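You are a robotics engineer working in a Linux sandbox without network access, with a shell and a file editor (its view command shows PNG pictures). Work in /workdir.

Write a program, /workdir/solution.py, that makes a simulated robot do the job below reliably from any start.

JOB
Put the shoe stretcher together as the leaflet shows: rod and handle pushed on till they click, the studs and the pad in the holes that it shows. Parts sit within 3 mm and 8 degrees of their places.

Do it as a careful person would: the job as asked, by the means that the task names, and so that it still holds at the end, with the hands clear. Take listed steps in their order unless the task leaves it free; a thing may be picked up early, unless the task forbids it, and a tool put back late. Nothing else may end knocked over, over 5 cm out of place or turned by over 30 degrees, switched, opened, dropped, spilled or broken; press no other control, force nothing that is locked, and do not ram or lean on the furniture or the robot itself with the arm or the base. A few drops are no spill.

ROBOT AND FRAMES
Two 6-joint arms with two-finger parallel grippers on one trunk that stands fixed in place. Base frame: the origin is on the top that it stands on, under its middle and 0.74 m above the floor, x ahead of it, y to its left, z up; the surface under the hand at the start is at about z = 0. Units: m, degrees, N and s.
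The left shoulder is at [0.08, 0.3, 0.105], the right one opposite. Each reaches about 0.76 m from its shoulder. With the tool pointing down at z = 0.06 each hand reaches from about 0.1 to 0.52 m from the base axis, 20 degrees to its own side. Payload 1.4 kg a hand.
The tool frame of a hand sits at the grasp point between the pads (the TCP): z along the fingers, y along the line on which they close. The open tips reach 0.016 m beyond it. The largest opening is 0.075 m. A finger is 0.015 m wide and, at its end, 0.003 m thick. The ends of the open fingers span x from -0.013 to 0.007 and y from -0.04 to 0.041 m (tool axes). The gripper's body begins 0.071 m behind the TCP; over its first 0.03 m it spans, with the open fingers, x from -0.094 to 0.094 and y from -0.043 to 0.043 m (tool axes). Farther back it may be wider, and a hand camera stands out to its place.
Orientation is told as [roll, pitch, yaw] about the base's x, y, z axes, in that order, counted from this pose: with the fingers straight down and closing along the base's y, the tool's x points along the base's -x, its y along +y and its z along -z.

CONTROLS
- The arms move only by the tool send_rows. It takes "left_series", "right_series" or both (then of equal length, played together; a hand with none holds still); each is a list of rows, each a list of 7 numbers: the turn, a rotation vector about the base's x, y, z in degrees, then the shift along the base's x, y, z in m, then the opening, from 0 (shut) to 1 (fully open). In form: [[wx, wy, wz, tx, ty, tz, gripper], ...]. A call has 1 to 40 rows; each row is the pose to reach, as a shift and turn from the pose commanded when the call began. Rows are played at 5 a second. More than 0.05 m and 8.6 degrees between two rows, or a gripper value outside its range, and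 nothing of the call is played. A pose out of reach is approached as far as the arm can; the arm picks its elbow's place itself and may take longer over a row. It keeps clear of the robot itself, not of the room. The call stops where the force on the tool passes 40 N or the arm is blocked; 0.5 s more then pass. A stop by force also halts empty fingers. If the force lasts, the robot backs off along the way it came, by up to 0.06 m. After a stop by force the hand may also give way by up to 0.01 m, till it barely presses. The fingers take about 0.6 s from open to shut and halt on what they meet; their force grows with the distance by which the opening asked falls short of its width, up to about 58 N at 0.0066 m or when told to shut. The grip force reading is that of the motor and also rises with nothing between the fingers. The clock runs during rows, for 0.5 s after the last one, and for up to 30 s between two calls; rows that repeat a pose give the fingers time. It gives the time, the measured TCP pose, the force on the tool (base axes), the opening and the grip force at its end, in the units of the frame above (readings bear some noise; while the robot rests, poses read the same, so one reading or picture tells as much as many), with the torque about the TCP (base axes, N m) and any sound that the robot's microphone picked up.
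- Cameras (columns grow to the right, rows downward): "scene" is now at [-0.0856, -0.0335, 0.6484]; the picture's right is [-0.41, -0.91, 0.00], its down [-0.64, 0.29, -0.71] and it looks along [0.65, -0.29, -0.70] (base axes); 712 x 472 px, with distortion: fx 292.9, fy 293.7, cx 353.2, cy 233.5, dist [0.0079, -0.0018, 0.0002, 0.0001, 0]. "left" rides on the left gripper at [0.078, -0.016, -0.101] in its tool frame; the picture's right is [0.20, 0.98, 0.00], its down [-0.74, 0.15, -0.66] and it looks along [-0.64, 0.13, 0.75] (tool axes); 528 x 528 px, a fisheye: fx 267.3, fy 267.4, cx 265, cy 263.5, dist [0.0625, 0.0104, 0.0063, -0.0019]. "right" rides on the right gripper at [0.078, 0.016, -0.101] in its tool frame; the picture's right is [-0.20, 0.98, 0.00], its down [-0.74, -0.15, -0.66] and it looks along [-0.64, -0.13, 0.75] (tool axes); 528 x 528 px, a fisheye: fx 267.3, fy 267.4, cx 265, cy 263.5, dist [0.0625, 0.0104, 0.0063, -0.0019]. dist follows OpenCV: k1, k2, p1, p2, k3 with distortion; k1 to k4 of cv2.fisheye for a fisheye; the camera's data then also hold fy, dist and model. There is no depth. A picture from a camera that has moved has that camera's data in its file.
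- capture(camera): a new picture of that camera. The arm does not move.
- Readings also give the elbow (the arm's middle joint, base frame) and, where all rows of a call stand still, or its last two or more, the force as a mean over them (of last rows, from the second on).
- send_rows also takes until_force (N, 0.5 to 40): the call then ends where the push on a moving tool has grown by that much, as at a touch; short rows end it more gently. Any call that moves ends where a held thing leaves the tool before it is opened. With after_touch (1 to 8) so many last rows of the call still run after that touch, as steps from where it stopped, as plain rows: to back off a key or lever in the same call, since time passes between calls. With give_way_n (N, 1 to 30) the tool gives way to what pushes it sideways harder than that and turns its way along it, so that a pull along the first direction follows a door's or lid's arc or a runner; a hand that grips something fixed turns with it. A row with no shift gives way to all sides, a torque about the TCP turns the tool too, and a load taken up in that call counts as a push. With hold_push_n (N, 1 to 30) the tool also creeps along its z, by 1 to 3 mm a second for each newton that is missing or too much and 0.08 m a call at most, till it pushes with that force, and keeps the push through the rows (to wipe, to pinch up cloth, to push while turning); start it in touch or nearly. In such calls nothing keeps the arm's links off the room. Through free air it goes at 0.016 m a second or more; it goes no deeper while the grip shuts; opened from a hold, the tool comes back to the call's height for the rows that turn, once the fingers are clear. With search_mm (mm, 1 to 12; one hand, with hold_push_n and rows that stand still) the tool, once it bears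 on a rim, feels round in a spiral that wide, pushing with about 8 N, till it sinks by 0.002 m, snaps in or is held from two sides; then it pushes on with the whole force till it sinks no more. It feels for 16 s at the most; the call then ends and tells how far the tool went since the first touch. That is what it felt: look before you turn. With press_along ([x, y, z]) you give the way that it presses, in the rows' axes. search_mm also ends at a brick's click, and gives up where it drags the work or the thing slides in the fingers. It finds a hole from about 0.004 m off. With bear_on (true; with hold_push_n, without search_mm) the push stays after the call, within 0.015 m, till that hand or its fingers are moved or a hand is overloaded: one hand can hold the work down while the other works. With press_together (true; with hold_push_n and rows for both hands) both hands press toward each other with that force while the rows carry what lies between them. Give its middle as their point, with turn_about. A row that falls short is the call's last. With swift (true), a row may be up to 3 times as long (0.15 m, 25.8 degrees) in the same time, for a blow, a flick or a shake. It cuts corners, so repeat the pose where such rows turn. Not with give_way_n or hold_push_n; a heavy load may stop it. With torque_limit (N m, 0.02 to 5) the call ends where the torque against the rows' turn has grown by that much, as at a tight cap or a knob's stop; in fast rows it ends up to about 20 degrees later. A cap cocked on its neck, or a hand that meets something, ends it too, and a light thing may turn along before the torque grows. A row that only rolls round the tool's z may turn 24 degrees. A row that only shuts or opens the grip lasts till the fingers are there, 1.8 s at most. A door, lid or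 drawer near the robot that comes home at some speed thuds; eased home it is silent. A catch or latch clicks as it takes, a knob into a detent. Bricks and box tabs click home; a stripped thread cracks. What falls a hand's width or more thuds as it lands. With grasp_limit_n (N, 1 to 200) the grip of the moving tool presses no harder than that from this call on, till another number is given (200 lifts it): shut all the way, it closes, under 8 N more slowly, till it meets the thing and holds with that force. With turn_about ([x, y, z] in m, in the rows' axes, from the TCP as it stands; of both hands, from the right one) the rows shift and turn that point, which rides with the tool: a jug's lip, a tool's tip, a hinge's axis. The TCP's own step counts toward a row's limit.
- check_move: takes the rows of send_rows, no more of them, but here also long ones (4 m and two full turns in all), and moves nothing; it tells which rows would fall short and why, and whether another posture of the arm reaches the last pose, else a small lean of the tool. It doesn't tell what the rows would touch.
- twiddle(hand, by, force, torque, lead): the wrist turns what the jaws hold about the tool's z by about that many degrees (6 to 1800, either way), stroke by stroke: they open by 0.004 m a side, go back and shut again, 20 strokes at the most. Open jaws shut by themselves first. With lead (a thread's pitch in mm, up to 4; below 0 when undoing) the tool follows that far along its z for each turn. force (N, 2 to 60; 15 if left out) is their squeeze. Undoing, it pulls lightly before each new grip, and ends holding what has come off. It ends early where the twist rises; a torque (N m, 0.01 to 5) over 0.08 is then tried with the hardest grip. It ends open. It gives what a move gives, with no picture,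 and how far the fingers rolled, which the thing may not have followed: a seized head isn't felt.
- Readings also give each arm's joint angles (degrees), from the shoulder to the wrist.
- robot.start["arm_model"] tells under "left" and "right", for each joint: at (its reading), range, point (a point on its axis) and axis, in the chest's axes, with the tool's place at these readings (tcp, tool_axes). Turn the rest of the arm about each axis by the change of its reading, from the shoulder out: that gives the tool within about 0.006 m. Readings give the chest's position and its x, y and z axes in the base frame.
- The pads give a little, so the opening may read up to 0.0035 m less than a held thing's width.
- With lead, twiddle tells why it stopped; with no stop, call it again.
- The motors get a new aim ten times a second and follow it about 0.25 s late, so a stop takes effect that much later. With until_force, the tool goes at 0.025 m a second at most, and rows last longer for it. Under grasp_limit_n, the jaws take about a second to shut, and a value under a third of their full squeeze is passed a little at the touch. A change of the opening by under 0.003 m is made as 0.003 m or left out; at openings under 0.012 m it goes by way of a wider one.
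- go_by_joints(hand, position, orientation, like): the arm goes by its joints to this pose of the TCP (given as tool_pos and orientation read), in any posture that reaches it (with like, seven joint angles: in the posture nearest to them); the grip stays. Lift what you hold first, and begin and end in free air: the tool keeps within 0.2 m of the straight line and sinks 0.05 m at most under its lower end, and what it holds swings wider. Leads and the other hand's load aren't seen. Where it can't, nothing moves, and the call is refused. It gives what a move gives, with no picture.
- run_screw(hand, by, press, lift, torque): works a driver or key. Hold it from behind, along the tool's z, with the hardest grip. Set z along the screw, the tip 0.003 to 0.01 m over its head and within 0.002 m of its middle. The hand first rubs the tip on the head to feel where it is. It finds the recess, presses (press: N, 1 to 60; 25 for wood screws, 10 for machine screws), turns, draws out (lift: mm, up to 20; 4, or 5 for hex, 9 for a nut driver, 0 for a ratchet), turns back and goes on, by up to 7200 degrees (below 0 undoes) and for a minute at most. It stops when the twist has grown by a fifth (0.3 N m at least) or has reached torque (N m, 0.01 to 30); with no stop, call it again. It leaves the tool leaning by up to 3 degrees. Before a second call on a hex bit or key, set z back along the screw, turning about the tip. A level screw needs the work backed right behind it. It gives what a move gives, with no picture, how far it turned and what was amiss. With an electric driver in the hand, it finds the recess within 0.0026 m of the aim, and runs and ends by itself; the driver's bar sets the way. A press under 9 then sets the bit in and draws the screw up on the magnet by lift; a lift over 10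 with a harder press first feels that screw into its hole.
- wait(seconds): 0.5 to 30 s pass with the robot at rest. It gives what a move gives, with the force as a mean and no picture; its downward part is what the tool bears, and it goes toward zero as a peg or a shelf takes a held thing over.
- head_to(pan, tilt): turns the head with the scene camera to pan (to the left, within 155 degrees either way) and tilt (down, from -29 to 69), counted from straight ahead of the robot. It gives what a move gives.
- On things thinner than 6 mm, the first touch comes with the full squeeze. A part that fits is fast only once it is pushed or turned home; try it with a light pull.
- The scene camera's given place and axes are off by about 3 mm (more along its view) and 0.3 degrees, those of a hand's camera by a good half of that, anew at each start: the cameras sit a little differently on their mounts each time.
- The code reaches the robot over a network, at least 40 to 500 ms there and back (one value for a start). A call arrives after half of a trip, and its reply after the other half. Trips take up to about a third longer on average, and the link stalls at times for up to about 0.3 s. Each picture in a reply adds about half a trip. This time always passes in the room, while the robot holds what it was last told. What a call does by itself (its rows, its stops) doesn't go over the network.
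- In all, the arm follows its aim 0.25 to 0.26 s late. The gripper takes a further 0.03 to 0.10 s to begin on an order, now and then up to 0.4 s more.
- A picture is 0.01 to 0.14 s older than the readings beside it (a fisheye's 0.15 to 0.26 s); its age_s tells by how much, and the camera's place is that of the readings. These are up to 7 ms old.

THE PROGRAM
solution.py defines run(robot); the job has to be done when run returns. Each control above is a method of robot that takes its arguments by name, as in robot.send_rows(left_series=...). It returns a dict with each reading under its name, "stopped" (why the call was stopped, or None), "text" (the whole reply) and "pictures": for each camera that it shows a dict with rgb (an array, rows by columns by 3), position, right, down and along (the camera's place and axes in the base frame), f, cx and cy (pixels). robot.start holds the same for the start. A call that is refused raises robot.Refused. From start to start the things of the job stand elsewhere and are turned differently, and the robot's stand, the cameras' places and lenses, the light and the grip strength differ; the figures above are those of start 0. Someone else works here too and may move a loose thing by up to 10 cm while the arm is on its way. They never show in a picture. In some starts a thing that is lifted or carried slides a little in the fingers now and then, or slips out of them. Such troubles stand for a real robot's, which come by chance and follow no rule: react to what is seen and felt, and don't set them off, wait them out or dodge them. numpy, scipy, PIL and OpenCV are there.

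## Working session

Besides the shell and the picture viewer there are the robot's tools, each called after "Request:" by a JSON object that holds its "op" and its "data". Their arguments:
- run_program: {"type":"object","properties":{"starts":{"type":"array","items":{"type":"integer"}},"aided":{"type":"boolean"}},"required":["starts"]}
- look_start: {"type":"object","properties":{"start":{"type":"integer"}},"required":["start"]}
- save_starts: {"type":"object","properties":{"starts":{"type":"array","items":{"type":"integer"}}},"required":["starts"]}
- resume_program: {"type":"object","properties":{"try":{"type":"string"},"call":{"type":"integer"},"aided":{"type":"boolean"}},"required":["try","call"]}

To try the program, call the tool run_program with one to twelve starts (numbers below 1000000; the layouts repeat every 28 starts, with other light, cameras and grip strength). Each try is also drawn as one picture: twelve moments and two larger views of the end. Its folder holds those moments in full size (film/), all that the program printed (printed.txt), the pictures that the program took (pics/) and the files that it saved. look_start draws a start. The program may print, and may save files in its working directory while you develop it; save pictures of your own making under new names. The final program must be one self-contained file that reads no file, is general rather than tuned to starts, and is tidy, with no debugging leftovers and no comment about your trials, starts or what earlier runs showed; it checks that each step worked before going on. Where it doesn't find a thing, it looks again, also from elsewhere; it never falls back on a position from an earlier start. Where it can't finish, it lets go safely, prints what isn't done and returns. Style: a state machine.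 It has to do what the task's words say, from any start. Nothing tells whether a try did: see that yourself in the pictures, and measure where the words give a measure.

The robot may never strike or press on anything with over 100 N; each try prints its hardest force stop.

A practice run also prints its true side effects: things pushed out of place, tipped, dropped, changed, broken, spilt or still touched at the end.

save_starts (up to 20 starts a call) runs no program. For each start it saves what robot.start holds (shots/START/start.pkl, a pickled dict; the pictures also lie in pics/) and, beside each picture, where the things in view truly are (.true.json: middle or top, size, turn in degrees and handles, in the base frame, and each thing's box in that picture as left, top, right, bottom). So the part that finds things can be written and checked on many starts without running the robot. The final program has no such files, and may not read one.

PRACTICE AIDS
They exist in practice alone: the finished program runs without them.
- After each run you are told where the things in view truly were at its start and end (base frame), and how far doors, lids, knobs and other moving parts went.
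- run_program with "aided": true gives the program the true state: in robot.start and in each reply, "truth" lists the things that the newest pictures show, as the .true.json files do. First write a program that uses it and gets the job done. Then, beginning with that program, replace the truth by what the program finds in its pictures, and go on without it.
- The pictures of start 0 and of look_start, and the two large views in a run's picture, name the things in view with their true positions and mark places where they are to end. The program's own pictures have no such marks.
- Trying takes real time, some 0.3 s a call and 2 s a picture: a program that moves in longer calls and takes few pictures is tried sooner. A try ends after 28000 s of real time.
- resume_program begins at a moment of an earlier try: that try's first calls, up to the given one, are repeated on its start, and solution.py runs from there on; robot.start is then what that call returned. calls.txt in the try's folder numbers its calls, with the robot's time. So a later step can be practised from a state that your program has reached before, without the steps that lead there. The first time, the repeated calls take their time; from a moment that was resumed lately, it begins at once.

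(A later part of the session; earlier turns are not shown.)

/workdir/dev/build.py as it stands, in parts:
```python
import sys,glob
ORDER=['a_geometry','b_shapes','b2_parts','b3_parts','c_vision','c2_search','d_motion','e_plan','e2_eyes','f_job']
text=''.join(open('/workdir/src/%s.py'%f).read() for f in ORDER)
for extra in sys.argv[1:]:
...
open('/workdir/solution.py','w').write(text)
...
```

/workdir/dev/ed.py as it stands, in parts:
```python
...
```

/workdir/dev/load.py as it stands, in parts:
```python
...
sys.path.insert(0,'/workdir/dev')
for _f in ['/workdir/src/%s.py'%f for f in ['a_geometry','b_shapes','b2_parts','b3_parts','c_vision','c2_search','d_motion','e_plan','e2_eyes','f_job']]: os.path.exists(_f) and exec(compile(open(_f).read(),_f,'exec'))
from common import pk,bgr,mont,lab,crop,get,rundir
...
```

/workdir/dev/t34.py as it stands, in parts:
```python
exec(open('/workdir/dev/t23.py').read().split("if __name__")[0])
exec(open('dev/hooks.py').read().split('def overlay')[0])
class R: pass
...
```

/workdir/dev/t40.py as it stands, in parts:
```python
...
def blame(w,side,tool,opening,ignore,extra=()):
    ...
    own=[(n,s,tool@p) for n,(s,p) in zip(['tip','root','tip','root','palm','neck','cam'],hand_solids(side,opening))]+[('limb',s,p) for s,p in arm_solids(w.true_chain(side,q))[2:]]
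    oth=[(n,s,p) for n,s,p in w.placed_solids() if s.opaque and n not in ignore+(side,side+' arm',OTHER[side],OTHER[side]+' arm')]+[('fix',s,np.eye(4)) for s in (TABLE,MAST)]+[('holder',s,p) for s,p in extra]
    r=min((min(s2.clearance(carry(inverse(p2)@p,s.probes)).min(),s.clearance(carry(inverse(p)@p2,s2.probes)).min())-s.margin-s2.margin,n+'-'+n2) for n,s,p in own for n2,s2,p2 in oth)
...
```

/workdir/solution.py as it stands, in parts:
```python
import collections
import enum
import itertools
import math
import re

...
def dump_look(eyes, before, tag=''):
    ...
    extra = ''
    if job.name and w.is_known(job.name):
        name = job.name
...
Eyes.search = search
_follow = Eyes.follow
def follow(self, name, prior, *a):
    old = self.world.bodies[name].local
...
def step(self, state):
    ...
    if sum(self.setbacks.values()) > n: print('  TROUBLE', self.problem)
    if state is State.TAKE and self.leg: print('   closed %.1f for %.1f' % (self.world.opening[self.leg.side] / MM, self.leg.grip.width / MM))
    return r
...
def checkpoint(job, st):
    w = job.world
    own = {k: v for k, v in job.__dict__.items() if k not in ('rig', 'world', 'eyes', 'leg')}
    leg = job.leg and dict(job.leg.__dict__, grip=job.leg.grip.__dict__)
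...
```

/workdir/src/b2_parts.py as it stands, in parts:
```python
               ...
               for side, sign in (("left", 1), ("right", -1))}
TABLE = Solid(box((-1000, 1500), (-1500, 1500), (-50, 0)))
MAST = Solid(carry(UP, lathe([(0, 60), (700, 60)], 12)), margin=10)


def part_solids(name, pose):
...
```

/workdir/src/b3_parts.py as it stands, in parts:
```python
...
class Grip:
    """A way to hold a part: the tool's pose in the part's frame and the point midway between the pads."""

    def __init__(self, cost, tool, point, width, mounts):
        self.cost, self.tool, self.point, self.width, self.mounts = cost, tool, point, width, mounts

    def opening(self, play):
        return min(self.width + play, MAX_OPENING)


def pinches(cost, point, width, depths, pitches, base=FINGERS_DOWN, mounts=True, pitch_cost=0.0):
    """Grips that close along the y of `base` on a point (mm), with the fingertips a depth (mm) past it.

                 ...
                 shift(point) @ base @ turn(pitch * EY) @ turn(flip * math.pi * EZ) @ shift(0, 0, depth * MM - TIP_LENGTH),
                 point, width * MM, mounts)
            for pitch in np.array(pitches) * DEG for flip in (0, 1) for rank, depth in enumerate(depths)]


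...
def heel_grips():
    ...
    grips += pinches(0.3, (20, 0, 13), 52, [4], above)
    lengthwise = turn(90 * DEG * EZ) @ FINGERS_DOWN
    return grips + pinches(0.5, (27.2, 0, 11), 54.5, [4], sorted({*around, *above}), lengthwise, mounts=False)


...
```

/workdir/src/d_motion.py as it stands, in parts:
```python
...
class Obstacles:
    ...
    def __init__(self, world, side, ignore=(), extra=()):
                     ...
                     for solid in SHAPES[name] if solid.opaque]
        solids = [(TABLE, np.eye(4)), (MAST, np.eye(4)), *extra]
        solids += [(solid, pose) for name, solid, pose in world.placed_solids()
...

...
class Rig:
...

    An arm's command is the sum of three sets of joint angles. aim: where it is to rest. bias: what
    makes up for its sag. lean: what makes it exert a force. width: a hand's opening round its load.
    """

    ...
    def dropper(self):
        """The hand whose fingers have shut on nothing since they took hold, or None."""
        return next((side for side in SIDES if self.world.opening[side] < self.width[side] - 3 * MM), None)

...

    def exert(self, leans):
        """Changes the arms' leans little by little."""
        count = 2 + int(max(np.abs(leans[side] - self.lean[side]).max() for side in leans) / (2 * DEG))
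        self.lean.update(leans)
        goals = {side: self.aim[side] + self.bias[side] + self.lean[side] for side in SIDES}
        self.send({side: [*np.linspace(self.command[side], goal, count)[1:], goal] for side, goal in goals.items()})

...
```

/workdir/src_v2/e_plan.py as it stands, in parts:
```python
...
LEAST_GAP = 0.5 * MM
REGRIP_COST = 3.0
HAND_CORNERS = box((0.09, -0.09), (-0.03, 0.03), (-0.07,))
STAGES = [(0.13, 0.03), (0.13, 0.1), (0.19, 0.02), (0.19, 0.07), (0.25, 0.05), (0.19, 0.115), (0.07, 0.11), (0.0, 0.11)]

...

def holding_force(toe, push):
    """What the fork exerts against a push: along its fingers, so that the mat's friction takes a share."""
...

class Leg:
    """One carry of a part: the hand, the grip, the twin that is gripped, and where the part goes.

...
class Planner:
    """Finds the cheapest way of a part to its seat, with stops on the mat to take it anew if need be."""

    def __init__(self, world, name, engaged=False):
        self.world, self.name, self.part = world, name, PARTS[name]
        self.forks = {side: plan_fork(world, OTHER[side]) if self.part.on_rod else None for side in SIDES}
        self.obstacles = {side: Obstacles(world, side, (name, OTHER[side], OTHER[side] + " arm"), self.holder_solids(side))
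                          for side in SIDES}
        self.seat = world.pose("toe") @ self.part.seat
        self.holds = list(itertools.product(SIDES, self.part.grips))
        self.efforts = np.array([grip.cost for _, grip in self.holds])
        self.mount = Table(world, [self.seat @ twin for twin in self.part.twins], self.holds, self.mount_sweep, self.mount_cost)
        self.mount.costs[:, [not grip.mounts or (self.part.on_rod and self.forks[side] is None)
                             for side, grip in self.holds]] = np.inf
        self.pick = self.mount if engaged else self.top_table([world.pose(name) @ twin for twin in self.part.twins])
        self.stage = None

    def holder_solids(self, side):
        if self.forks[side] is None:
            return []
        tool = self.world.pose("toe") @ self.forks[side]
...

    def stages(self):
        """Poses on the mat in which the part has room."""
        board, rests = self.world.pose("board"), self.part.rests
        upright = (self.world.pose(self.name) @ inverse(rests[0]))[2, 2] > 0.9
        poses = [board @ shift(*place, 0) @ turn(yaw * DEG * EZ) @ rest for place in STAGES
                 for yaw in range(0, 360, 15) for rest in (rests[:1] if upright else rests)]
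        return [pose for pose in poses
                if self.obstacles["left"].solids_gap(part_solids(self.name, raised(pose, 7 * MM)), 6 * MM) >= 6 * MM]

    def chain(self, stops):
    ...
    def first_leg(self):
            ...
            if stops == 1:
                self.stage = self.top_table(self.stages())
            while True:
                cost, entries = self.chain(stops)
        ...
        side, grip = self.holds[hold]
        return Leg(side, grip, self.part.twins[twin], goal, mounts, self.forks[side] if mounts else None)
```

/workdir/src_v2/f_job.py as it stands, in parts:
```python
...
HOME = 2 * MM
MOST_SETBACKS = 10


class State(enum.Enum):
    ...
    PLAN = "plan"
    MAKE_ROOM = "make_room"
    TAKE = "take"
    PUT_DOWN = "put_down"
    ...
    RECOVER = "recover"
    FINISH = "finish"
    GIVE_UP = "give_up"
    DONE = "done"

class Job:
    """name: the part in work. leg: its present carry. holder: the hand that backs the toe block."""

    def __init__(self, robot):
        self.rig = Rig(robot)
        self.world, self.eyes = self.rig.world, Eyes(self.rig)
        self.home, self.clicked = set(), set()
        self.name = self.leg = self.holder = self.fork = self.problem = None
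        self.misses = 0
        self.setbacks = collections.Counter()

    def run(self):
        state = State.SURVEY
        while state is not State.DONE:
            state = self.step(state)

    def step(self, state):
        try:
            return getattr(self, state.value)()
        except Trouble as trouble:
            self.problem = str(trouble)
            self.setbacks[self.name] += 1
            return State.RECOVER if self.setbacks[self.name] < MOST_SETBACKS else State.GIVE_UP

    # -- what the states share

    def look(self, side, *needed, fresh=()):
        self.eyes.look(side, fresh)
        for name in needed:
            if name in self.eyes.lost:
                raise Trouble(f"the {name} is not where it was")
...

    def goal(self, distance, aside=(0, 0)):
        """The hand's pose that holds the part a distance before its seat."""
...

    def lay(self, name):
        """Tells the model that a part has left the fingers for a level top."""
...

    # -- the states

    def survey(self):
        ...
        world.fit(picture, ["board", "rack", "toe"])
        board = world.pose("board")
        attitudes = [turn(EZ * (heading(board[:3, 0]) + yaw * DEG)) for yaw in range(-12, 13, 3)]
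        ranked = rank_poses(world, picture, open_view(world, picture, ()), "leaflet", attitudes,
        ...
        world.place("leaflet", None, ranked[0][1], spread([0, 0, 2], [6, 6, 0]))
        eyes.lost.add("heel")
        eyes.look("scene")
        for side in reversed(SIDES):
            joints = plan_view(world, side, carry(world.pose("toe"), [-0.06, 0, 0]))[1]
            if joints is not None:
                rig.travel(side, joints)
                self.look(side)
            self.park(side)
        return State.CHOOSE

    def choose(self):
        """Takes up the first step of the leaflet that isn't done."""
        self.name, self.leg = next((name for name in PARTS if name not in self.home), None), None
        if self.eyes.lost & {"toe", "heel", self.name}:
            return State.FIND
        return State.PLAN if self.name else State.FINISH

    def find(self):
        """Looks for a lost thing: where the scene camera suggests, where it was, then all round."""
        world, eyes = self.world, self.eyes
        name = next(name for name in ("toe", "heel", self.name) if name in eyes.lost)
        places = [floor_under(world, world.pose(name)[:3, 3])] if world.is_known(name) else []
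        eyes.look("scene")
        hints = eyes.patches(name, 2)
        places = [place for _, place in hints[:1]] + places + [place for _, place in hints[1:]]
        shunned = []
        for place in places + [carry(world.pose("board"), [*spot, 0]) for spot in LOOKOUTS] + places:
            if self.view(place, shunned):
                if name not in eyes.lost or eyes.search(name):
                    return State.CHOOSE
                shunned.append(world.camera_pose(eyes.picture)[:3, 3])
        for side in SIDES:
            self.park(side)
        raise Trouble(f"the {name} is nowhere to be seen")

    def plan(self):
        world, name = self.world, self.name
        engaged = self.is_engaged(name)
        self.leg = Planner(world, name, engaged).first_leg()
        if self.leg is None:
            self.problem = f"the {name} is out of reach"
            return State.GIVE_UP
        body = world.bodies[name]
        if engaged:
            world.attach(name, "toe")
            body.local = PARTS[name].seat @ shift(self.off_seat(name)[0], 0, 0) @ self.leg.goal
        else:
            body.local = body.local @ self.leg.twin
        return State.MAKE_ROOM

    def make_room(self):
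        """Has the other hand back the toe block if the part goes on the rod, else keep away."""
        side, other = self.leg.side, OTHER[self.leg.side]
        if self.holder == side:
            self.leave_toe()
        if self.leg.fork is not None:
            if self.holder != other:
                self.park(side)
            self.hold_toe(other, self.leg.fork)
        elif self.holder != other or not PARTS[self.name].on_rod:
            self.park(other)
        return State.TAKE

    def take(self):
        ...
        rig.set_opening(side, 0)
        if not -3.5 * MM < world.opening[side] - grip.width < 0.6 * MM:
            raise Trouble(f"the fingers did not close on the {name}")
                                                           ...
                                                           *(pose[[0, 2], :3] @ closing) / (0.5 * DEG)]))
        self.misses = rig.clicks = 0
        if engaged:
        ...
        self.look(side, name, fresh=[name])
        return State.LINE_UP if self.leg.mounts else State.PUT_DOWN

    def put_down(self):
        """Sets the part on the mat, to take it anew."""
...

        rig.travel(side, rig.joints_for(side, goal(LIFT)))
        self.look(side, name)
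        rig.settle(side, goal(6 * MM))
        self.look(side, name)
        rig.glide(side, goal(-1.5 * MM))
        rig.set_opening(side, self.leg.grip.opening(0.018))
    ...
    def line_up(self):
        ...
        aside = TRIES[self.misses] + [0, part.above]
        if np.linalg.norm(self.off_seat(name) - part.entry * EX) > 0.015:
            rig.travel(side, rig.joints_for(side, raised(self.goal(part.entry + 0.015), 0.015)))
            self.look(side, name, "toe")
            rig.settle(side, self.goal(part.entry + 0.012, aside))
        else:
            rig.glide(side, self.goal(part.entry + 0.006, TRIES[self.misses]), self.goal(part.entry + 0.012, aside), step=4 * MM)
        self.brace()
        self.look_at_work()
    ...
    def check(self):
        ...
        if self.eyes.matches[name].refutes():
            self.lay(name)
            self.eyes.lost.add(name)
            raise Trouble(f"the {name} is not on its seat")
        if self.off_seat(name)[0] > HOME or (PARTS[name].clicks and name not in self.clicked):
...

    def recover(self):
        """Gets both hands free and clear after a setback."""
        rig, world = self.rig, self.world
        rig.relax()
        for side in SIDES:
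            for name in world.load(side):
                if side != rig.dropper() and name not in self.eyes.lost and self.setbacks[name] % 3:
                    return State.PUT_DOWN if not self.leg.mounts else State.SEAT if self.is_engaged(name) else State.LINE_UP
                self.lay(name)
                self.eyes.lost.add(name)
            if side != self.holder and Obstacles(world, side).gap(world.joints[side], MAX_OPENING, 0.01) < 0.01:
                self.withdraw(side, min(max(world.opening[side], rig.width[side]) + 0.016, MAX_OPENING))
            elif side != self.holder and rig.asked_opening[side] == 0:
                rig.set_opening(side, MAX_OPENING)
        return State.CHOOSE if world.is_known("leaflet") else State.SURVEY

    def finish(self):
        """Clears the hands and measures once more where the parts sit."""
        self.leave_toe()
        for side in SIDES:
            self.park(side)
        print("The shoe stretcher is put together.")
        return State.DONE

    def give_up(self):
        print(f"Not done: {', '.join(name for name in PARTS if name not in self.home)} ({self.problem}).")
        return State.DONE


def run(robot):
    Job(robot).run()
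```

View /workdir/v/a.png

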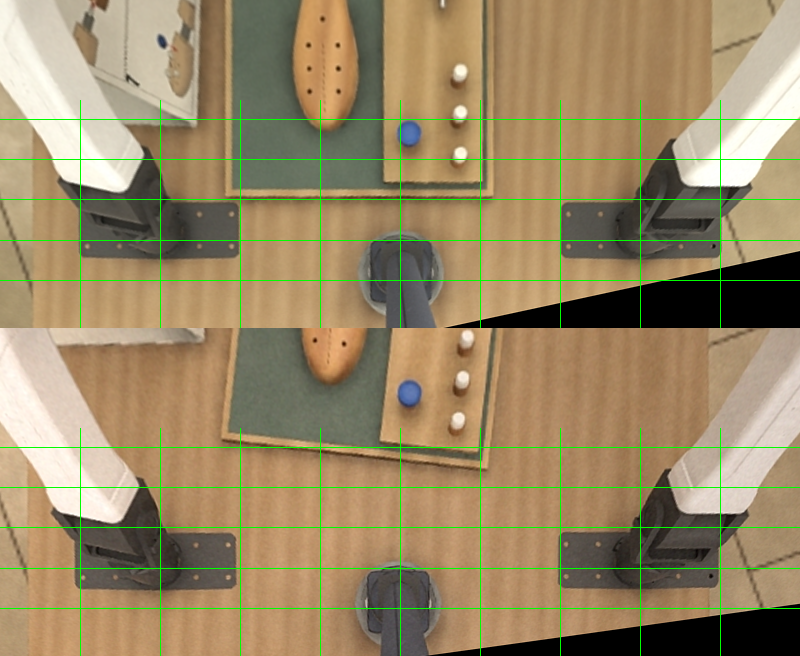

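```bash
cd /workdir && python3 - <<'E'
exec(open('/workdir/dev/ed.py').read())
sub('b2_parts',('''TABLE = Solid(box((-1000, 1500), (-1500, 1500), (-50, 0)))
MAST = Solid(carry(UP, lathe([(0, 60), (700, 60)], 12)), margin=10)
''','''TABLE = Solid(box((-1000, 1500), (-1500, 1500), (-50, 0)))
STAND = [Solid(carry(UP, lathe([(0, 60), (700, 60)], 12)), margin=10),
         *[Solid(box((25, 96), (200 * sign, 400 * sign), (0, 8))) for sign in (1, -1)]]
'''))
sub('d_motion',
('solids = [(TABLE, np.eye(4)), (MAST, np.eye(4)), *extra]','solids = [(solid, np.eye(4)) for solid in (TABLE, *STAND)] + list(extra)'),
('''An arm's command is the sum of three sets of joint angles. aim: where it is to rest. bias: what
    makes up for its sag. lean: what makes it exert a force. width: a hand's opening round its load.''',
'''An arm's command is the sum of three sets of joint angles. aim: where it is to rest. bias: what
    makes up for its sag. lean: what makes it exert a force. width: that of a hand's load.'''),
("self.world.opening[side] < self.width[side] - 3 * MM), None)","self.width[side] and self.world.opening[side] < self.width[side] - 4.5 * MM), None)"),
('''    def exert(self, leans):
        """Changes the arms' leans little by little."""
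        count = 2 + int(max(np.abs(leans[side] - self.lean[side]).max() for side in leans) / (2 * DEG))
        self.lean.update(leans)
        goals = {side: self.aim[side] + self.bias[side] + self.lean[side] for side in SIDES}
''','''    def exert(self, leans, aims=()):
        """Changes the arms' leans, and with them their aims, little by little."""
        self.lean.update(leans)
        self.aim.update(aims)
        goals = {side: self.aim[side] + self.bias[side] + self.lean[side] for side in SIDES}
        count = 2 + int(max(np.abs(goals[side] - self.command[side]).max() for side in SIDES) / (2 * DEG))
'''))
sub('b3_parts',
('''    """A way to hold a part: the tool's pose in the part's frame and the point midway between the pads."""

    def __init__(self, cost, tool, point, width, mounts):
        self.cost, self.tool, self.point, self.width, self.mounts = cost, tool, point, width, mounts

    def opening(self, play):
        return min(self.width + play, MAX_OPENING)
''','''    """A way to hold a part: the tool's pose in the part's frame and the point midway between the pads.

    mounts: the part can be put on with it. excess: how much wider the part is for a hand that comes askew.
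    """

    def __init__(self, cost, tool, point, width, mounts, excess=0.0):
        self.cost, self.tool, self.point, self.width, self.mounts, self.excess = cost, tool, point, width, mounts, excess

    def opening(self, play):
        return min(self.width + self.excess + play, MAX_OPENING)
'''),
("base=FINGERS_DOWN, mounts=True, pitch_cost=0.0):","base=FINGERS_DOWN, mounts=True, pitch_cost=0.0, excess=0):"),
("point, width * MM, mounts)","point, width * MM, mounts, excess * MM)"),
('''    lengthwise = turn(90 * DEG * EZ) @ FINGERS_DOWN
    return grips + pinches(0.5, (27.2, 0, 11), 54.5, [4], sorted({*around, *above}), lengthwise, mounts=False)
''','''    grips += pinches(0.5, (27.2, 0, 11), 54.5, [4], sorted({*around, *above}), turn(90 * DEG * EZ) @ FINGERS_DOWN, False)
    for yaw in (-20, 20, 70, 110):
        grips += pinches(3, (24, 0, 12), 52, [4], above, turn(yaw * DEG * EZ) @ FINGERS_DOWN, False, excess=9)
    return grips
'''))
sub('e_plan',
('''class Leg:
''','''def room_to_draw(world):
    """How far the board can be slid along its length toward the robot."""
    obstacles = Obstacles(world, "left", [*world.family("board"), "right", "right arm"])
    board = [(SHAPES["board"][1], raised(world.pose("board"), 4 * MM) @ shift(-way, 0, 0)) for way in np.arange(0, 0.1, 0.005)]
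    return 0.005 * max(len(list(itertools.takewhile(lambda entry: obstacles.solids_gap([entry], 3 * MM) >= 3 * MM, board))) - 1, 0)


def squeezing_force(board, side, squeeze, push):
    return push * board[:3, 0] + squeeze * board[:3, 1] * (1 if side == "right" else -1)


def plan_squeeze(world, distance):
    """For each hand the pose, in the board's frame, at which its shut fingers touch the board's long edge."""
    board, ways = world.pose("board"), (0, distance / 2, distance)
    options = list(itertools.product(np.arange(-0.26, 0.1, 0.02), np.arange(-40, 41, 10) * DEG))
    poses = {side: np.array([shift(x, sign * (BOARD_WIDTH / 2 + 4 * MM), TIP_HALF_WIDTH * math.sin(abs(pitch)) - 0.0075)
                             @ turn(pitch * EY) @ FINGERS_DOWN @ shift(0, 0, -TIP_LENGTH) for x, pitch in options])
             for side, sign in zip(SIDES, (1, -1))}
    tools = {side: np.stack([board @ shift(way, 0, 0) @ poses[side] for way in ways], axis=1) for side in SIDES}
    costs = sum(awkwardness(world, side, tools[side]).max(1) for side in SIDES) + [3 * abs(x) for x, _ in options]
    obstacles = {side: Obstacles(world, side, ["board", OTHER[side], OTHER[side] + " arm"]) for side in SIDES}

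    def extra_cost(index):
        cost = 0
        for side in SIDES:
            ends = tools[side][index]
            cost += tightness(obstacles[side], [raised(tool, height) for tool in ends for height in (0.004, HOVER)], 0)
            for tool in ends:
                q, force = world.joints_for(side, tool), squeezing_force(board, side, SQUEEZE, 10 * np.sign(distance))
                cost += 2 * (not bearable(q, lean_for(world, side, q, force, carry(tool, TIP_LENGTH * EZ))))
        return cost

    index = cheapest(costs, extra_cost)[1]
    return None if index is None else {side: poses[side][index] for side in SIDES}


class Leg:
'''),
('''REGRIP_COST = 3.0
''','''REGRIP_COST = 3.0
SQUEEZE = 24
'''),
('''    """Finds the cheapest way of a part to its seat, with stops on the mat to take it anew if need be."""

    def __init__(self, world, name, engaged=False):
''','''    """Finds the cheapest way of a part to its seat, with stops on the mat to take it anew if need be.

    held: the (side, grip) that has the part already. failed: the (side, grip) that are to be avoided.
    """

    def __init__(self, world, name, engaged=False, held=None, failed=()):
'''),
('''        self.holds = list(itertools.product(SIDES, self.part.grips))
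        self.efforts = np.array([grip.cost for _, grip in self.holds])
''','''        self.holds = list(itertools.product(SIDES, self.part.grips)) + [held] * (held is not None)
        self.efforts = np.array([grip.cost + sum(likeness(grip, other) for hand, other in failed if hand == side)
                                 for side, grip in self.holds])
'''),
('''        self.pick = self.mount if engaged else self.top_table([world.pose(name) @ twin for twin in self.part.twins])
        self.stage = None
''','''        self.pick = self.mount if engaged else self.top_table([world.pose(name) @ twin for twin in self.part.twins])
        if held:
            self.pick.costs[:], self.pick.checked[:] = np.inf, True
            self.pick.costs[0, -1] = 0
        self.stage = None
'''),
('''    def stages(self):
        """Poses on the mat in which the part has room."""
        board, rests = self.world.pose("board"), self.part.rests
        upright = (self.world.pose(self.name) @ inverse(rests[0]))[2, 2] > 0.9
        poses = [board @ shift(*place, 0) @ turn(yaw * DEG * EZ) @ rest for place in STAGES
                 for yaw in range(0, 360, 15) for rest in (rests[:1] if upright else rests)]
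        return [pose for pose in poses
                if self.obstacles["left"].solids_gap(part_solids(self.name, raised(pose, 7 * MM)), 6 * MM) >= 6 * MM]
''','''    def stages(self, rests):
        """The Table of the poses on the mat in which the part has room."""
        poses = [self.world.pose("board") @ shift(*place, 0) @ turn(yaw * DEG * EZ) @ rest
                 for place in STAGES for yaw in range(0, 360, 15) for rest in rests]
        gaps = [self.obstacles["left"].solids_gap(part_solids(self.name, raised(pose, 7 * MM)), 6 * MM) for pose in poses]
        return self.top_table([pose for pose, gap in zip(poses, gaps) if gap >= 6 * MM])
'''),
('''                self.stage = self.top_table(self.stages())
''','''                self.stage = self.stages(self.part.rests[:1 if is_usual(self.name, self.world.pose(self.name)) else None])
'''),
('''        return Leg(side, grip, self.part.twins[twin], goal, mounts, self.forks[side] if mounts else None)
''','''        return Leg(side, grip, self.part.twins[twin], goal, mounts, self.forks[side] if mounts else None)

    def last_leg(self):
        """The Leg that sets a held part down on the mat with the side up that is up now, or None."""
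        table = self.stages([lying(self.name, shift(-self.world.pose(self.name)[:3, 3]) @ self.world.pose(self.name))])
        while np.isfinite(table.costs[:, -1].min()):
            place = table.costs[:, -1].argmin()
            if table.check(place, -1):
                return Leg(*self.holds[-1], np.eye(4), inverse(self.world.pose("board")) @ table.poses[place], False, None)
        return None
'''),
('''def holding_force(toe, push):''','''def likeness(grip, other):
    """1 for grips from the same direction, fading to 0 for others."""
    return math.exp(-(np.linalg.norm(turn_between(grip.tool, other.tool)) / (20 * DEG)) ** 2)


def holding_force(toe, push):'''))
E
sed -i "s/for s in (TABLE,MAST)/for s in (TABLE,*STAND)/" dev/t40.py
SHOW=heel python3 dev/t19.py 25; cat > dev/t42.py <<'E'
exec(open('dev/t19.py').read().split("if __name__")[0])
for s in map(int,sys.argv[1:]):
    w=truth_world(s);d=room_to_draw(w);t=time.time()
    far=[min(np.linalg.norm((w.pose(n)[:3,3]-SHOULDER[k])[:2]) for k in SIDES) for n in ('heel','handle')]
    p=plan_squeeze(w,-d) if d else None
    print(s,'far',np.array(far)*1e3,'room',d,p and [(k,p[k][:3,3]/MM,describe(w,k,w.pose('board')@p[k])) for k in SIDES],'%.1f s'%(time.time()-t))
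E
python3 dev/t42.py 4 7 12 14 20 8 26 3 0
```

```text
    heel left c 2.0 g 4.2 [24.  0. 12.] tilt 55 q[-23  60  42  28 -32 -26] at [0.3  0.05] yaw 128
    heel left c 1.8 g 4.2 [24.  0. 12.] tilt 55 q[-17  -9 145 -12  15  10] at [-0.01  0.08] yaw 75
    heel left c 0.1 g 0.2 [10.  0.  2.] tilt 10 q[-23  23  93  65 -10 -98] at [-0.01  0.08] yaw 75
    heel left c 0.2 g 0.2 [10.  0.  2.] tilt 10 q[-32  27  88  56  -5 -31] at [-0.02  0.04] yaw 0
      fork tilt 20 q[74 30 87 57 19 73]
== 25 yaw 0 heel 128: rod 2.7 r (1s) spacer 5.5 rl (1s) heel 11.5 ll (1s) handle 12.4 rl (1s) stud1 0.0 l (0s) stud2 0.0 l (0s) stud3 0.1 l (0s) pad 0.0 l (0s)
4 far [664.98 716.85] room 0.095 [('left', array([-22.67, 169.  ,   8.66]), 'tilt 10 q[-11  37  78  54  -2 -10]'), ('right', array([ -22.67, -169.  ,    8.66]), 'tilt 10 q[23 44 66 60  4 22]')] 0.0 s
7 far [771.6 675.2] room 0.095 [('left', array([ -2.67, 169.  ,   8.66]), 'tilt 10 q[-14  46  63  60  -1  -7]'), ('right', array([  -2.67, -169.  ,    8.66]), 'tilt 10 q[20 38 75 56  4 26]')] 0.0 s
12 far [680.7  716.85] room 0.095 [('left', array([-22.67, 169.  ,   8.66]), 'tilt 10 q[-11  37  78  54  -2 -10]'), ('right', array([ -22.67, -169.  ,    8.66]), 'tilt 10 q[23 44 66 60  4 22]')] 0.0 s
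14 far [739.96 662.87] room 0.095 [('left', array([ -2.67, 169.  ,   8.66]), 'tilt 10 q[-15  43  68  58  -1  -8]'), ('right', array([  -2.67, -169.  ,    8.66]), 'tilt 10 q[20 35 80 54  5 26]')] 0.0 s
20 far [637.92 625.67] room 0.0 None 0.0 s
8 far [656.02 507.63] room 0.08 [('left', array([-29.87, 169.  ,   8.12]), 'tilt 40 q[-33  52  59  28   8   9]'), ('right', array([ -29.87, -169.  ,    8.12]), 'tilt 40 q[ 20 -11 143  28  36  59]')] 0.6 s
26 far [669.44 543.16] room 0.095 None 0.2 s
3 far [446.39 318.13] room 0.095 None 0.0 s
0 far [607.2  533.85] room 0.095 [('left', array([-89.87, 169.  ,   8.12]), 'tilt 40 q[-43  55  54  30   1   1]'), ('right', array([ -89.87, -169.  ,    8.12]), 'tilt 40 q[ -2 -33 157  23  26  35]')] 0.2 s
```

```bash
cd /workdir && python3 - <<'E'
exec(open('/workdir/dev/ed.py').read())
s=open('/workdir/src/f_job.py').read()
def between(a,b): return s[s.index(a):s.index(b)]
sub('f_job',
('''MOST_SETBACKS = 10
''','''MOST_SETBACKS, MOST_STEPS = 10, 500
FARTHEST = 0.665  # a part farther than this from both arms' feet can't be taken
'''),
('''    MAKE_ROOM = "make_room"
''','''    DRAW_BOARD = "draw_board"
    MAKE_ROOM = "make_room"
'''),
('''    FINISH = "finish"
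''','''    INSPECT = "inspect"
    RETURN_BOARD = "return_board"
    FINISH = "finish"
'''),
(between('class Job:','    # -- what the states share'),'''class Job:
    """name: the part in work. leg: its present carry. holder: the hand that backs the toe block.

    home: the parts that are on. drawn: how far the board has been drawn toward the robot.
    """

    def __init__(self, robot):
        self.rig = Rig(robot)
        self.world, self.eyes = self.rig.world, Eyes(self.rig)
        self.home, self.clicked = set(), set()
        self.name = self.leg = self.holder = self.fork = self.problem = None
        self.misses, self.drawn = 0, 0.0
        self.setbacks, self.failed = collections.Counter(), collections.defaultdict(list)

    def run(self):
        state = State.SURVEY
        for count in itertools.count():
            if state is State.DONE:
                return
            state = self.step(State.GIVE_UP if count == MOST_STEPS else state)

    def step(self, state):
        try:
            return getattr(self, state.value)()
        except Trouble as trouble:
            self.problem = str(trouble)
            self.setbacks[self.name] += 1
            return State.RECOVER if self.setbacks[self.name] < MOST_SETBACKS else State.GIVE_UP

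'''),
('''    def goal(self, distance, aside=(0, 0)):''','''    def held(self):
        """The hand that has the part in work with its grip as it is now, or None."""
        if self.leg is None or self.world.root(self.name) is None:
            return None
        side, grip = self.leg.side, self.leg.grip
        mounts = grip.mounts and self.name not in self.eyes.lost
        mounts &= not PARTS[self.name].on_rod or self.setbacks[self.name] % 4 != 3
        return side, Grip(0, self.world.relative(side, self.name), grip.point, grip.width, mounts, grip.excess)

    def is_too_far(self, name):
        middle = carry(self.world.pose(name), SHAPES[name][0].centre)
        return min(np.linalg.norm((middle - SHOULDER[side])[:2]) for side in SIDES) > FARTHEST

    def goal(self, distance, aside=(0, 0)):'''),
(between('    def lay(self, name):','    # -- the states'),'''    def back_out(self):
        """Draws the held part straight back if it is at or past its mouth."""
        side, off, entry = self.leg.side, self.off_seat(self.name), PARTS[self.name].entry
        if -0.01 < off[0] < entry + 0.01 and np.linalg.norm(off[1:]) < 0.015:
            way = self.seat_pose(self.name)[:3, 0] * (entry + 0.012 - off[0])
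            self.rig.glide(side, shift(way) @ self.world.pose(side), step=4 * MM)

    def lose(self, name):
        """Tells the model that a part has fallen somewhere."""
        self.world.attach(name, "board")
        self.world.loosen(name, LYING)
        self.eyes.lost.add(name)
        self.home.discard(name)
        self.clicked.discard(name)

    def slide_board(self, distance):
        """Squeezes the board between both hands and slides it along its length, pushing no harder than it takes."""
        rig, world = self.rig, self.world
        self.leave_toe()
        poses = plan_squeeze(world, distance)
        if poses is None:
            raise Trouble("there is no room to take hold of the board")

        def beside(side, gap, height):
            return world.pose("board") @ shift(0, math.copysign(gap, poses[side][1, 3]), height) @ poses[side]

        for side in SIDES:
            rig.set_opening(side, 0)
            rig.travel(side, rig.joints_for(side, beside(side, 6 * MM, 0.04)))
            for height in (0.012, 0):
                self.look(side)
                rig.settle(side, beside(side, 4 * MM, height))
        first, tools = world.pose("board"), {side: beside(side, 0, 0) for side in SIDES}
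        drawn, push, gone = self.drawn, 0, 0
        for _ in range(45):
            aim = shift(first[:3, 0] * (gone + np.clip(distance - gone, -0.008, 0.008)))
            aims = {side: rig.joints_for(side, aim @ tools[side]) for side in SIDES}
            rig.exert({side: lean_for(world, side, aims[side], squeezing_force(first, side, SQUEEZE, push),
                                      carry(aim @ tools[side], TIP_LENGTH * EZ)) for side in SIDES}, aims)
            step = np.mean([(world.pose(side) - tools[side])[:3, 3] @ first[:3, 0] for side in SIDES]) - gone
            world.bodies["board"].local = world.pose("board") @ shift(step, 0, 0)
            world.loosen("board", spread([0, 0, 0.1], [1, 1, 0]) * abs(step) / (2 * MM))
            gone, self.drawn = gone + step, drawn - gone - step
            push = np.clip(push + math.copysign(1.5, distance) * (abs(step) < 4 * MM), -0.7 * SQUEEZE, 0.7 * SQUEEZE)
            if (distance - gone) * np.sign(distance) < 4 * MM:
                break
        rig.exert({side: np.zeros(6) for side in SIDES}, {side: world.joints[side] for side in SIDES})
        for side in SIDES:
            world.loosen_arm(side, 0.3)
            rig.move(side, raised(world.pose(side), 0.05))
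            rig.set_opening(side, MAX_OPENING)
        for camera in ("scene", *SIDES):
            self.eyes.look(camera)
        self.drawn = drawn - carry(inverse(first), world.pose("board")[:3, 3])[0]
        if abs(drawn - self.drawn - distance) > 0.02:
            raise Trouble("the board doesn't slide")

'''),
(between('''        board = world.pose("board")
        attitudes''','    def find(self):'),'''        eyes.lost.add("heel")
        eyes.look("scene")
        eyes.locate_leaflet()
        for side in reversed(SIDES):
            joints = plan_view(world, side, carry(world.pose("toe"), [-0.06, 0, 0]))[1]
            if joints is not None:
                rig.travel(side, joints)
                self.look(side)
                eyes.locate_leaflet()
            self.park(side)
        eyes.look("scene")
        eyes.locate_leaflet()
        self.name = next(iter(PARTS))
        return State.CHOOSE

    def choose(self):
        """Takes up the first step of the leaflet that isn't done."""
        if self.held():
            return State.FIND if "toe" in self.eyes.lost else State.PLAN
        to_do = [name for name in PARTS if name not in self.home]
        self.name, self.leg = to_do[0] if to_do else "toe", None
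        if self.eyes.lost & {"toe", "heel", self.name}:
            return State.FIND
        if any(self.is_too_far(name) for name in to_do) and room_to_draw(self.world) > 0.02:
            return State.DRAW_BOARD
        return State.PLAN if to_do else State.INSPECT

    def draw_board(self):
        """Brings the board within reach."""
        self.slide_board(-room_to_draw(self.world))
        return State.CHOOSE

'''),
('''        shunned = []
        for place in''','''        shunned = []
        if name == "toe" or self.held():
            self.leave_toe()
        for place in'''),
(between('    def plan(self):','    def make_room(self):'),'''    def plan(self):
        world, name, held = self.world, self.name, self.held()
        engaged = self.is_engaged(name) and not held
        planner = Planner(world, name, engaged, held, self.failed[name])
        leg = planner.first_leg() or (held and planner.last_leg())
        if leg is None:
            if not held and not self.drawn and room_to_draw(world) > 0.02:
                return State.DRAW_BOARD
            self.eyes.lost.add(name)
            raise Trouble(f"the {name} is out of reach")
        self.leg, body = leg, world.bodies[name]
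        if engaged:
            world.attach(name, "toe")
            body.local = PARTS[name].seat @ shift(self.off_seat(name)[0], 0, 0) @ leg.goal
        else:
            body.local = body.local @ leg.twin
        return State.MAKE_ROOM

'''),
('''            self.park(other)
        return State.TAKE
''','''            self.park(other)
        return State.TAKE if not self.held() else State.LINE_UP if self.leg.mounts else State.PUT_DOWN
'''),
('''            if self.holder != other:
                self.park(side)
''','''            if self.holder != other:
                self.park(side)
''' ),
(between('        if not -3.5 * MM < world.opening[side] - grip.width','        self.misses = rig.clicks = 0'),
'''        if not -3.5 * MM < world.opening[side] - grip.width < grip.excess + 1 * MM:
            raise Trouble(f"the fingers did not close on the {name}")
        rig.width[side] = grip.width
        world.attach(name, side)
        world.loosen(name, spread([4, 0.7, 4], [0.4, 2, 0.4]) * (2.5 if grip.excess else 1))
        if not grip.excess:
            world.constrain(name, side, lambda pose: np.array([carry(pose, grip.point)[1] / (0.2 * MM),
                                                               *pose[[0, 2], :3] @ grip.tool[:3, 1] / (0.5 * DEG)]))
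'''),
('''        return State.LINE_UP if self.leg.mounts else State.PUT_DOWN

''','''        return State.LINE_UP if self.leg.mounts else State.PLAN

'''),
('''        rig.travel(side, rig.joints_for(side, goal(LIFT)))
        self.look(side, name)
        rig.settle(side, goal(6 * MM))
        self.look(side, name)
''','''        self.back_out()
        rig.travel(side, rig.joints_for(side, goal(LIFT)))
        self.look(side)
        rig.settle(side, goal(6 * MM))
        self.look(side)
'''),
('''        if np.linalg.norm(self.off_seat(name) - part.entry * EX) > 0.015:
''','''        self.back_out()
        if np.linalg.norm(self.off_seat(name) - (part.entry + 0.012) * EX) > 0.015:
'''),
('''            rig.settle(side, self.goal(part.entry + 0.012, aside))
        else:
            rig.glide(side, self.goal(part.entry + 0.006, TRIES[self.misses]), self.goal(part.entry + 0.012, aside), step=4 * MM)
''','''        rig.settle(side, self.goal(part.entry + 0.012, aside))
'''),
('''            self.lay(name)
            self.eyes.lost.add(name)
            raise Trouble(f"the {name} is not on its seat")''','''            self.lose(name)
            raise Trouble(f"the {name} is not on its seat")'''),
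(between('    def recover(self):','def run(robot)'),'''    def recover(self):
        """After a setback: goes on with a part that is still held, else gets the hands clear."""
        rig, world, name = self.rig, self.world, self.name
        if rig.dropper():
            rig.width[rig.dropper()] = 0.0
            self.lose(name)
        rig.relax()
        if self.leg:
            self.failed[name].append((self.leg.side, self.leg.grip))
        for side in SIDES:
            if side != self.holder and not world.load(side):
                if rig.asked_opening[side] == 0:
                    rig.set_opening(side, min(world.opening[side] + 0.016, MAX_OPENING))
                if Obstacles(world, side).gap(world.joints[side], world.opening[side], 0.01) < 0.01:
                    rig.move(side, backed_off(world.pose(side), 0.03))
        if self.held() and self.is_engaged(name):
            return State.LET_GO
        return State.CHOOSE if name else State.SURVEY

    def inspect(self):
        """Measures once more where all parts sit; one that doesn't is taken up again."""
        world = self.world
        self.leave_toe()
        for name in PARTS:
            world.loosen(name, spread(0, 2 * np.abs(PARTS[name].seat[:3, 0])))
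        seen, shunned = set(), []
        for spot in (-0.08, 0.07, -0.08, 0.07):
            if len(seen) < len(PARTS) and self.view(carry(world.pose("toe"), [spot, 0, 0]), shunned):
                shunned.append(world.camera_pose(self.eyes.picture)[:3, 3])
                seen |= {name for name in PARTS if self.eyes.matches[name].confirms()}
                for name in set(PARTS) - seen:
                    if self.eyes.matches[name].refutes():
                        self.lose(name)
        self.home -= {name for name in seen if self.off_seat(name)[0] > HOME + 0.5 * MM}
        if len(self.home) < len(PARTS):
            raise Trouble("a part has left its seat")
        return State.RETURN_BOARD

    def return_board(self):
        """Slides the board back to where it was."""
        if abs(self.drawn) > 0.02:
            self.slide_board(self.drawn)
        return State.FINISH

    def finish(self):
        for side in SIDES:
            self.park(side)
        print("The shoe stretcher is put together.")
        return State.DONE

    def give_up(self):
        """Sets down what is held, puts the board back and clears the hands, as far as that goes."""
        def set_down():
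            self.rig.relax()
            if self.held() and self.is_engaged(self.name):
                self.let_go()
            elif self.held():
                self.leg = Planner(self.world, self.name, held=self.held()).last_leg() or self.leg
                if not self.leg.mounts:
                    self.put_down()

        if self.name:
            for action in (set_down, self.return_board, *[functools.partial(self.park, side) for side in SIDES]):
                with contextlib.suppress(Trouble):
                    action()
        missing = [name for name in PARTS if name not in self.home] or ["clearing up"]
        print(f"Not done: {', '.join(missing)} ({self.problem}).")
        return State.DONE


'''))
sub('a_geometry',('import collections\nimport enum\n','import collections\nimport contextlib\nimport enum\nimport functools\n'))
sub('dev/hooks',
('''def exert(self, leans):
    w = self.world; t0 = {s: w.pose(s) for s in leans}
    _exert(self, leans)
    R = DEV['job'].seat_pose(DEV['job'].name)[:3, :3] if DEV['job'].name else w.pose('board')[:3, :3]
''','''def exert(self, leans, aims=()):
    w = self.world; t0 = {s: w.pose(s) for s in leans}
    _exert(self, leans, aims)
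    R = DEV['job'].seat_pose(DEV['job'].name)[:3, :3] if not aims and DEV['job'].name in PARTS else w.pose('board')[:3, :3]
    if aims: print('   tips z', *[carry(w.pose(s), TIP_LENGTH * EZ)[2].round(4) for s in SIDES], end='')
'''),
("    if job.name and w.is_known(job.name):","    if job.name in PARTS and w.is_known(job.name):"),
('''_follow = Eyes.follow
''','''_locate = Eyes.locate_leaflet
def locate(self):
    _locate(self)
    t = [x for x in DEV['truth'] if 'leaflet' in x['name']]; P = self.world.pose('leaflet')
    if t: print('   leaflet off', (P[:2, 3] - t[0]['centre'][:2]) @ P[:2, :2] / MM, '%.0f' % ((heading(P[:3, 0]) / DEG - t[0]['yaw'] + 180) % 360 - 180))
Eyes.locate_leaflet = locate
_follow = Eyes.follow
'''),
("    if state is State.TAKE and self.leg:","""    if state in (State.DRAW_BOARD, State.RETURN_BOARD): print('   drawn %.0f' % (self.drawn / MM), [(x['centre'], x['yaw']) for x in DEV['truth'] if 'board' in x['name']], self.world.pose('board')[:2, 3] / MM)
    if state is State.INSPECT: print('   final', {n: self.off_seat(n).round(4).tolist() for n in PARTS})
    if state is State.TAKE and self.leg:"""),
("own = {k: v for k, v in job.__dict__.items() if k not in ('rig', 'world', 'eyes', 'leg')}","own = {k: v for k, v in job.__dict__.items() if k not in ('rig', 'world', 'eyes', 'leg', 'failed')}"))
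E
echo "CONF.update(seconds=2600,setbacks=5,misses=5)" > dev/CONF.py; python3 dev/build.py hooks; python3 -m pyflakes solution.py 2>&1 | head
```

```text
2439 lines
python3.13: No module named pyflakes
```

```bash
cd /workdir && python3 - <<'E'
exec(open('/workdir/dev/ed.py').read())
sub('f_job',('''            return State.LET_GO
        return State.CHOOSE if name''','''            return State.SEAT if self.setbacks[name] % 2 and not self.eyes.lost & {name, "toe"} else State.LET_GO
        return State.CHOOSE if name'''))
E
python3 dev/build.py hooks; df -h /workdir | tail -1; du -sh runs
```

```text
2439 lines
/dev/vda        252G  3.1G   79G   4% /
1.5G	runs
```

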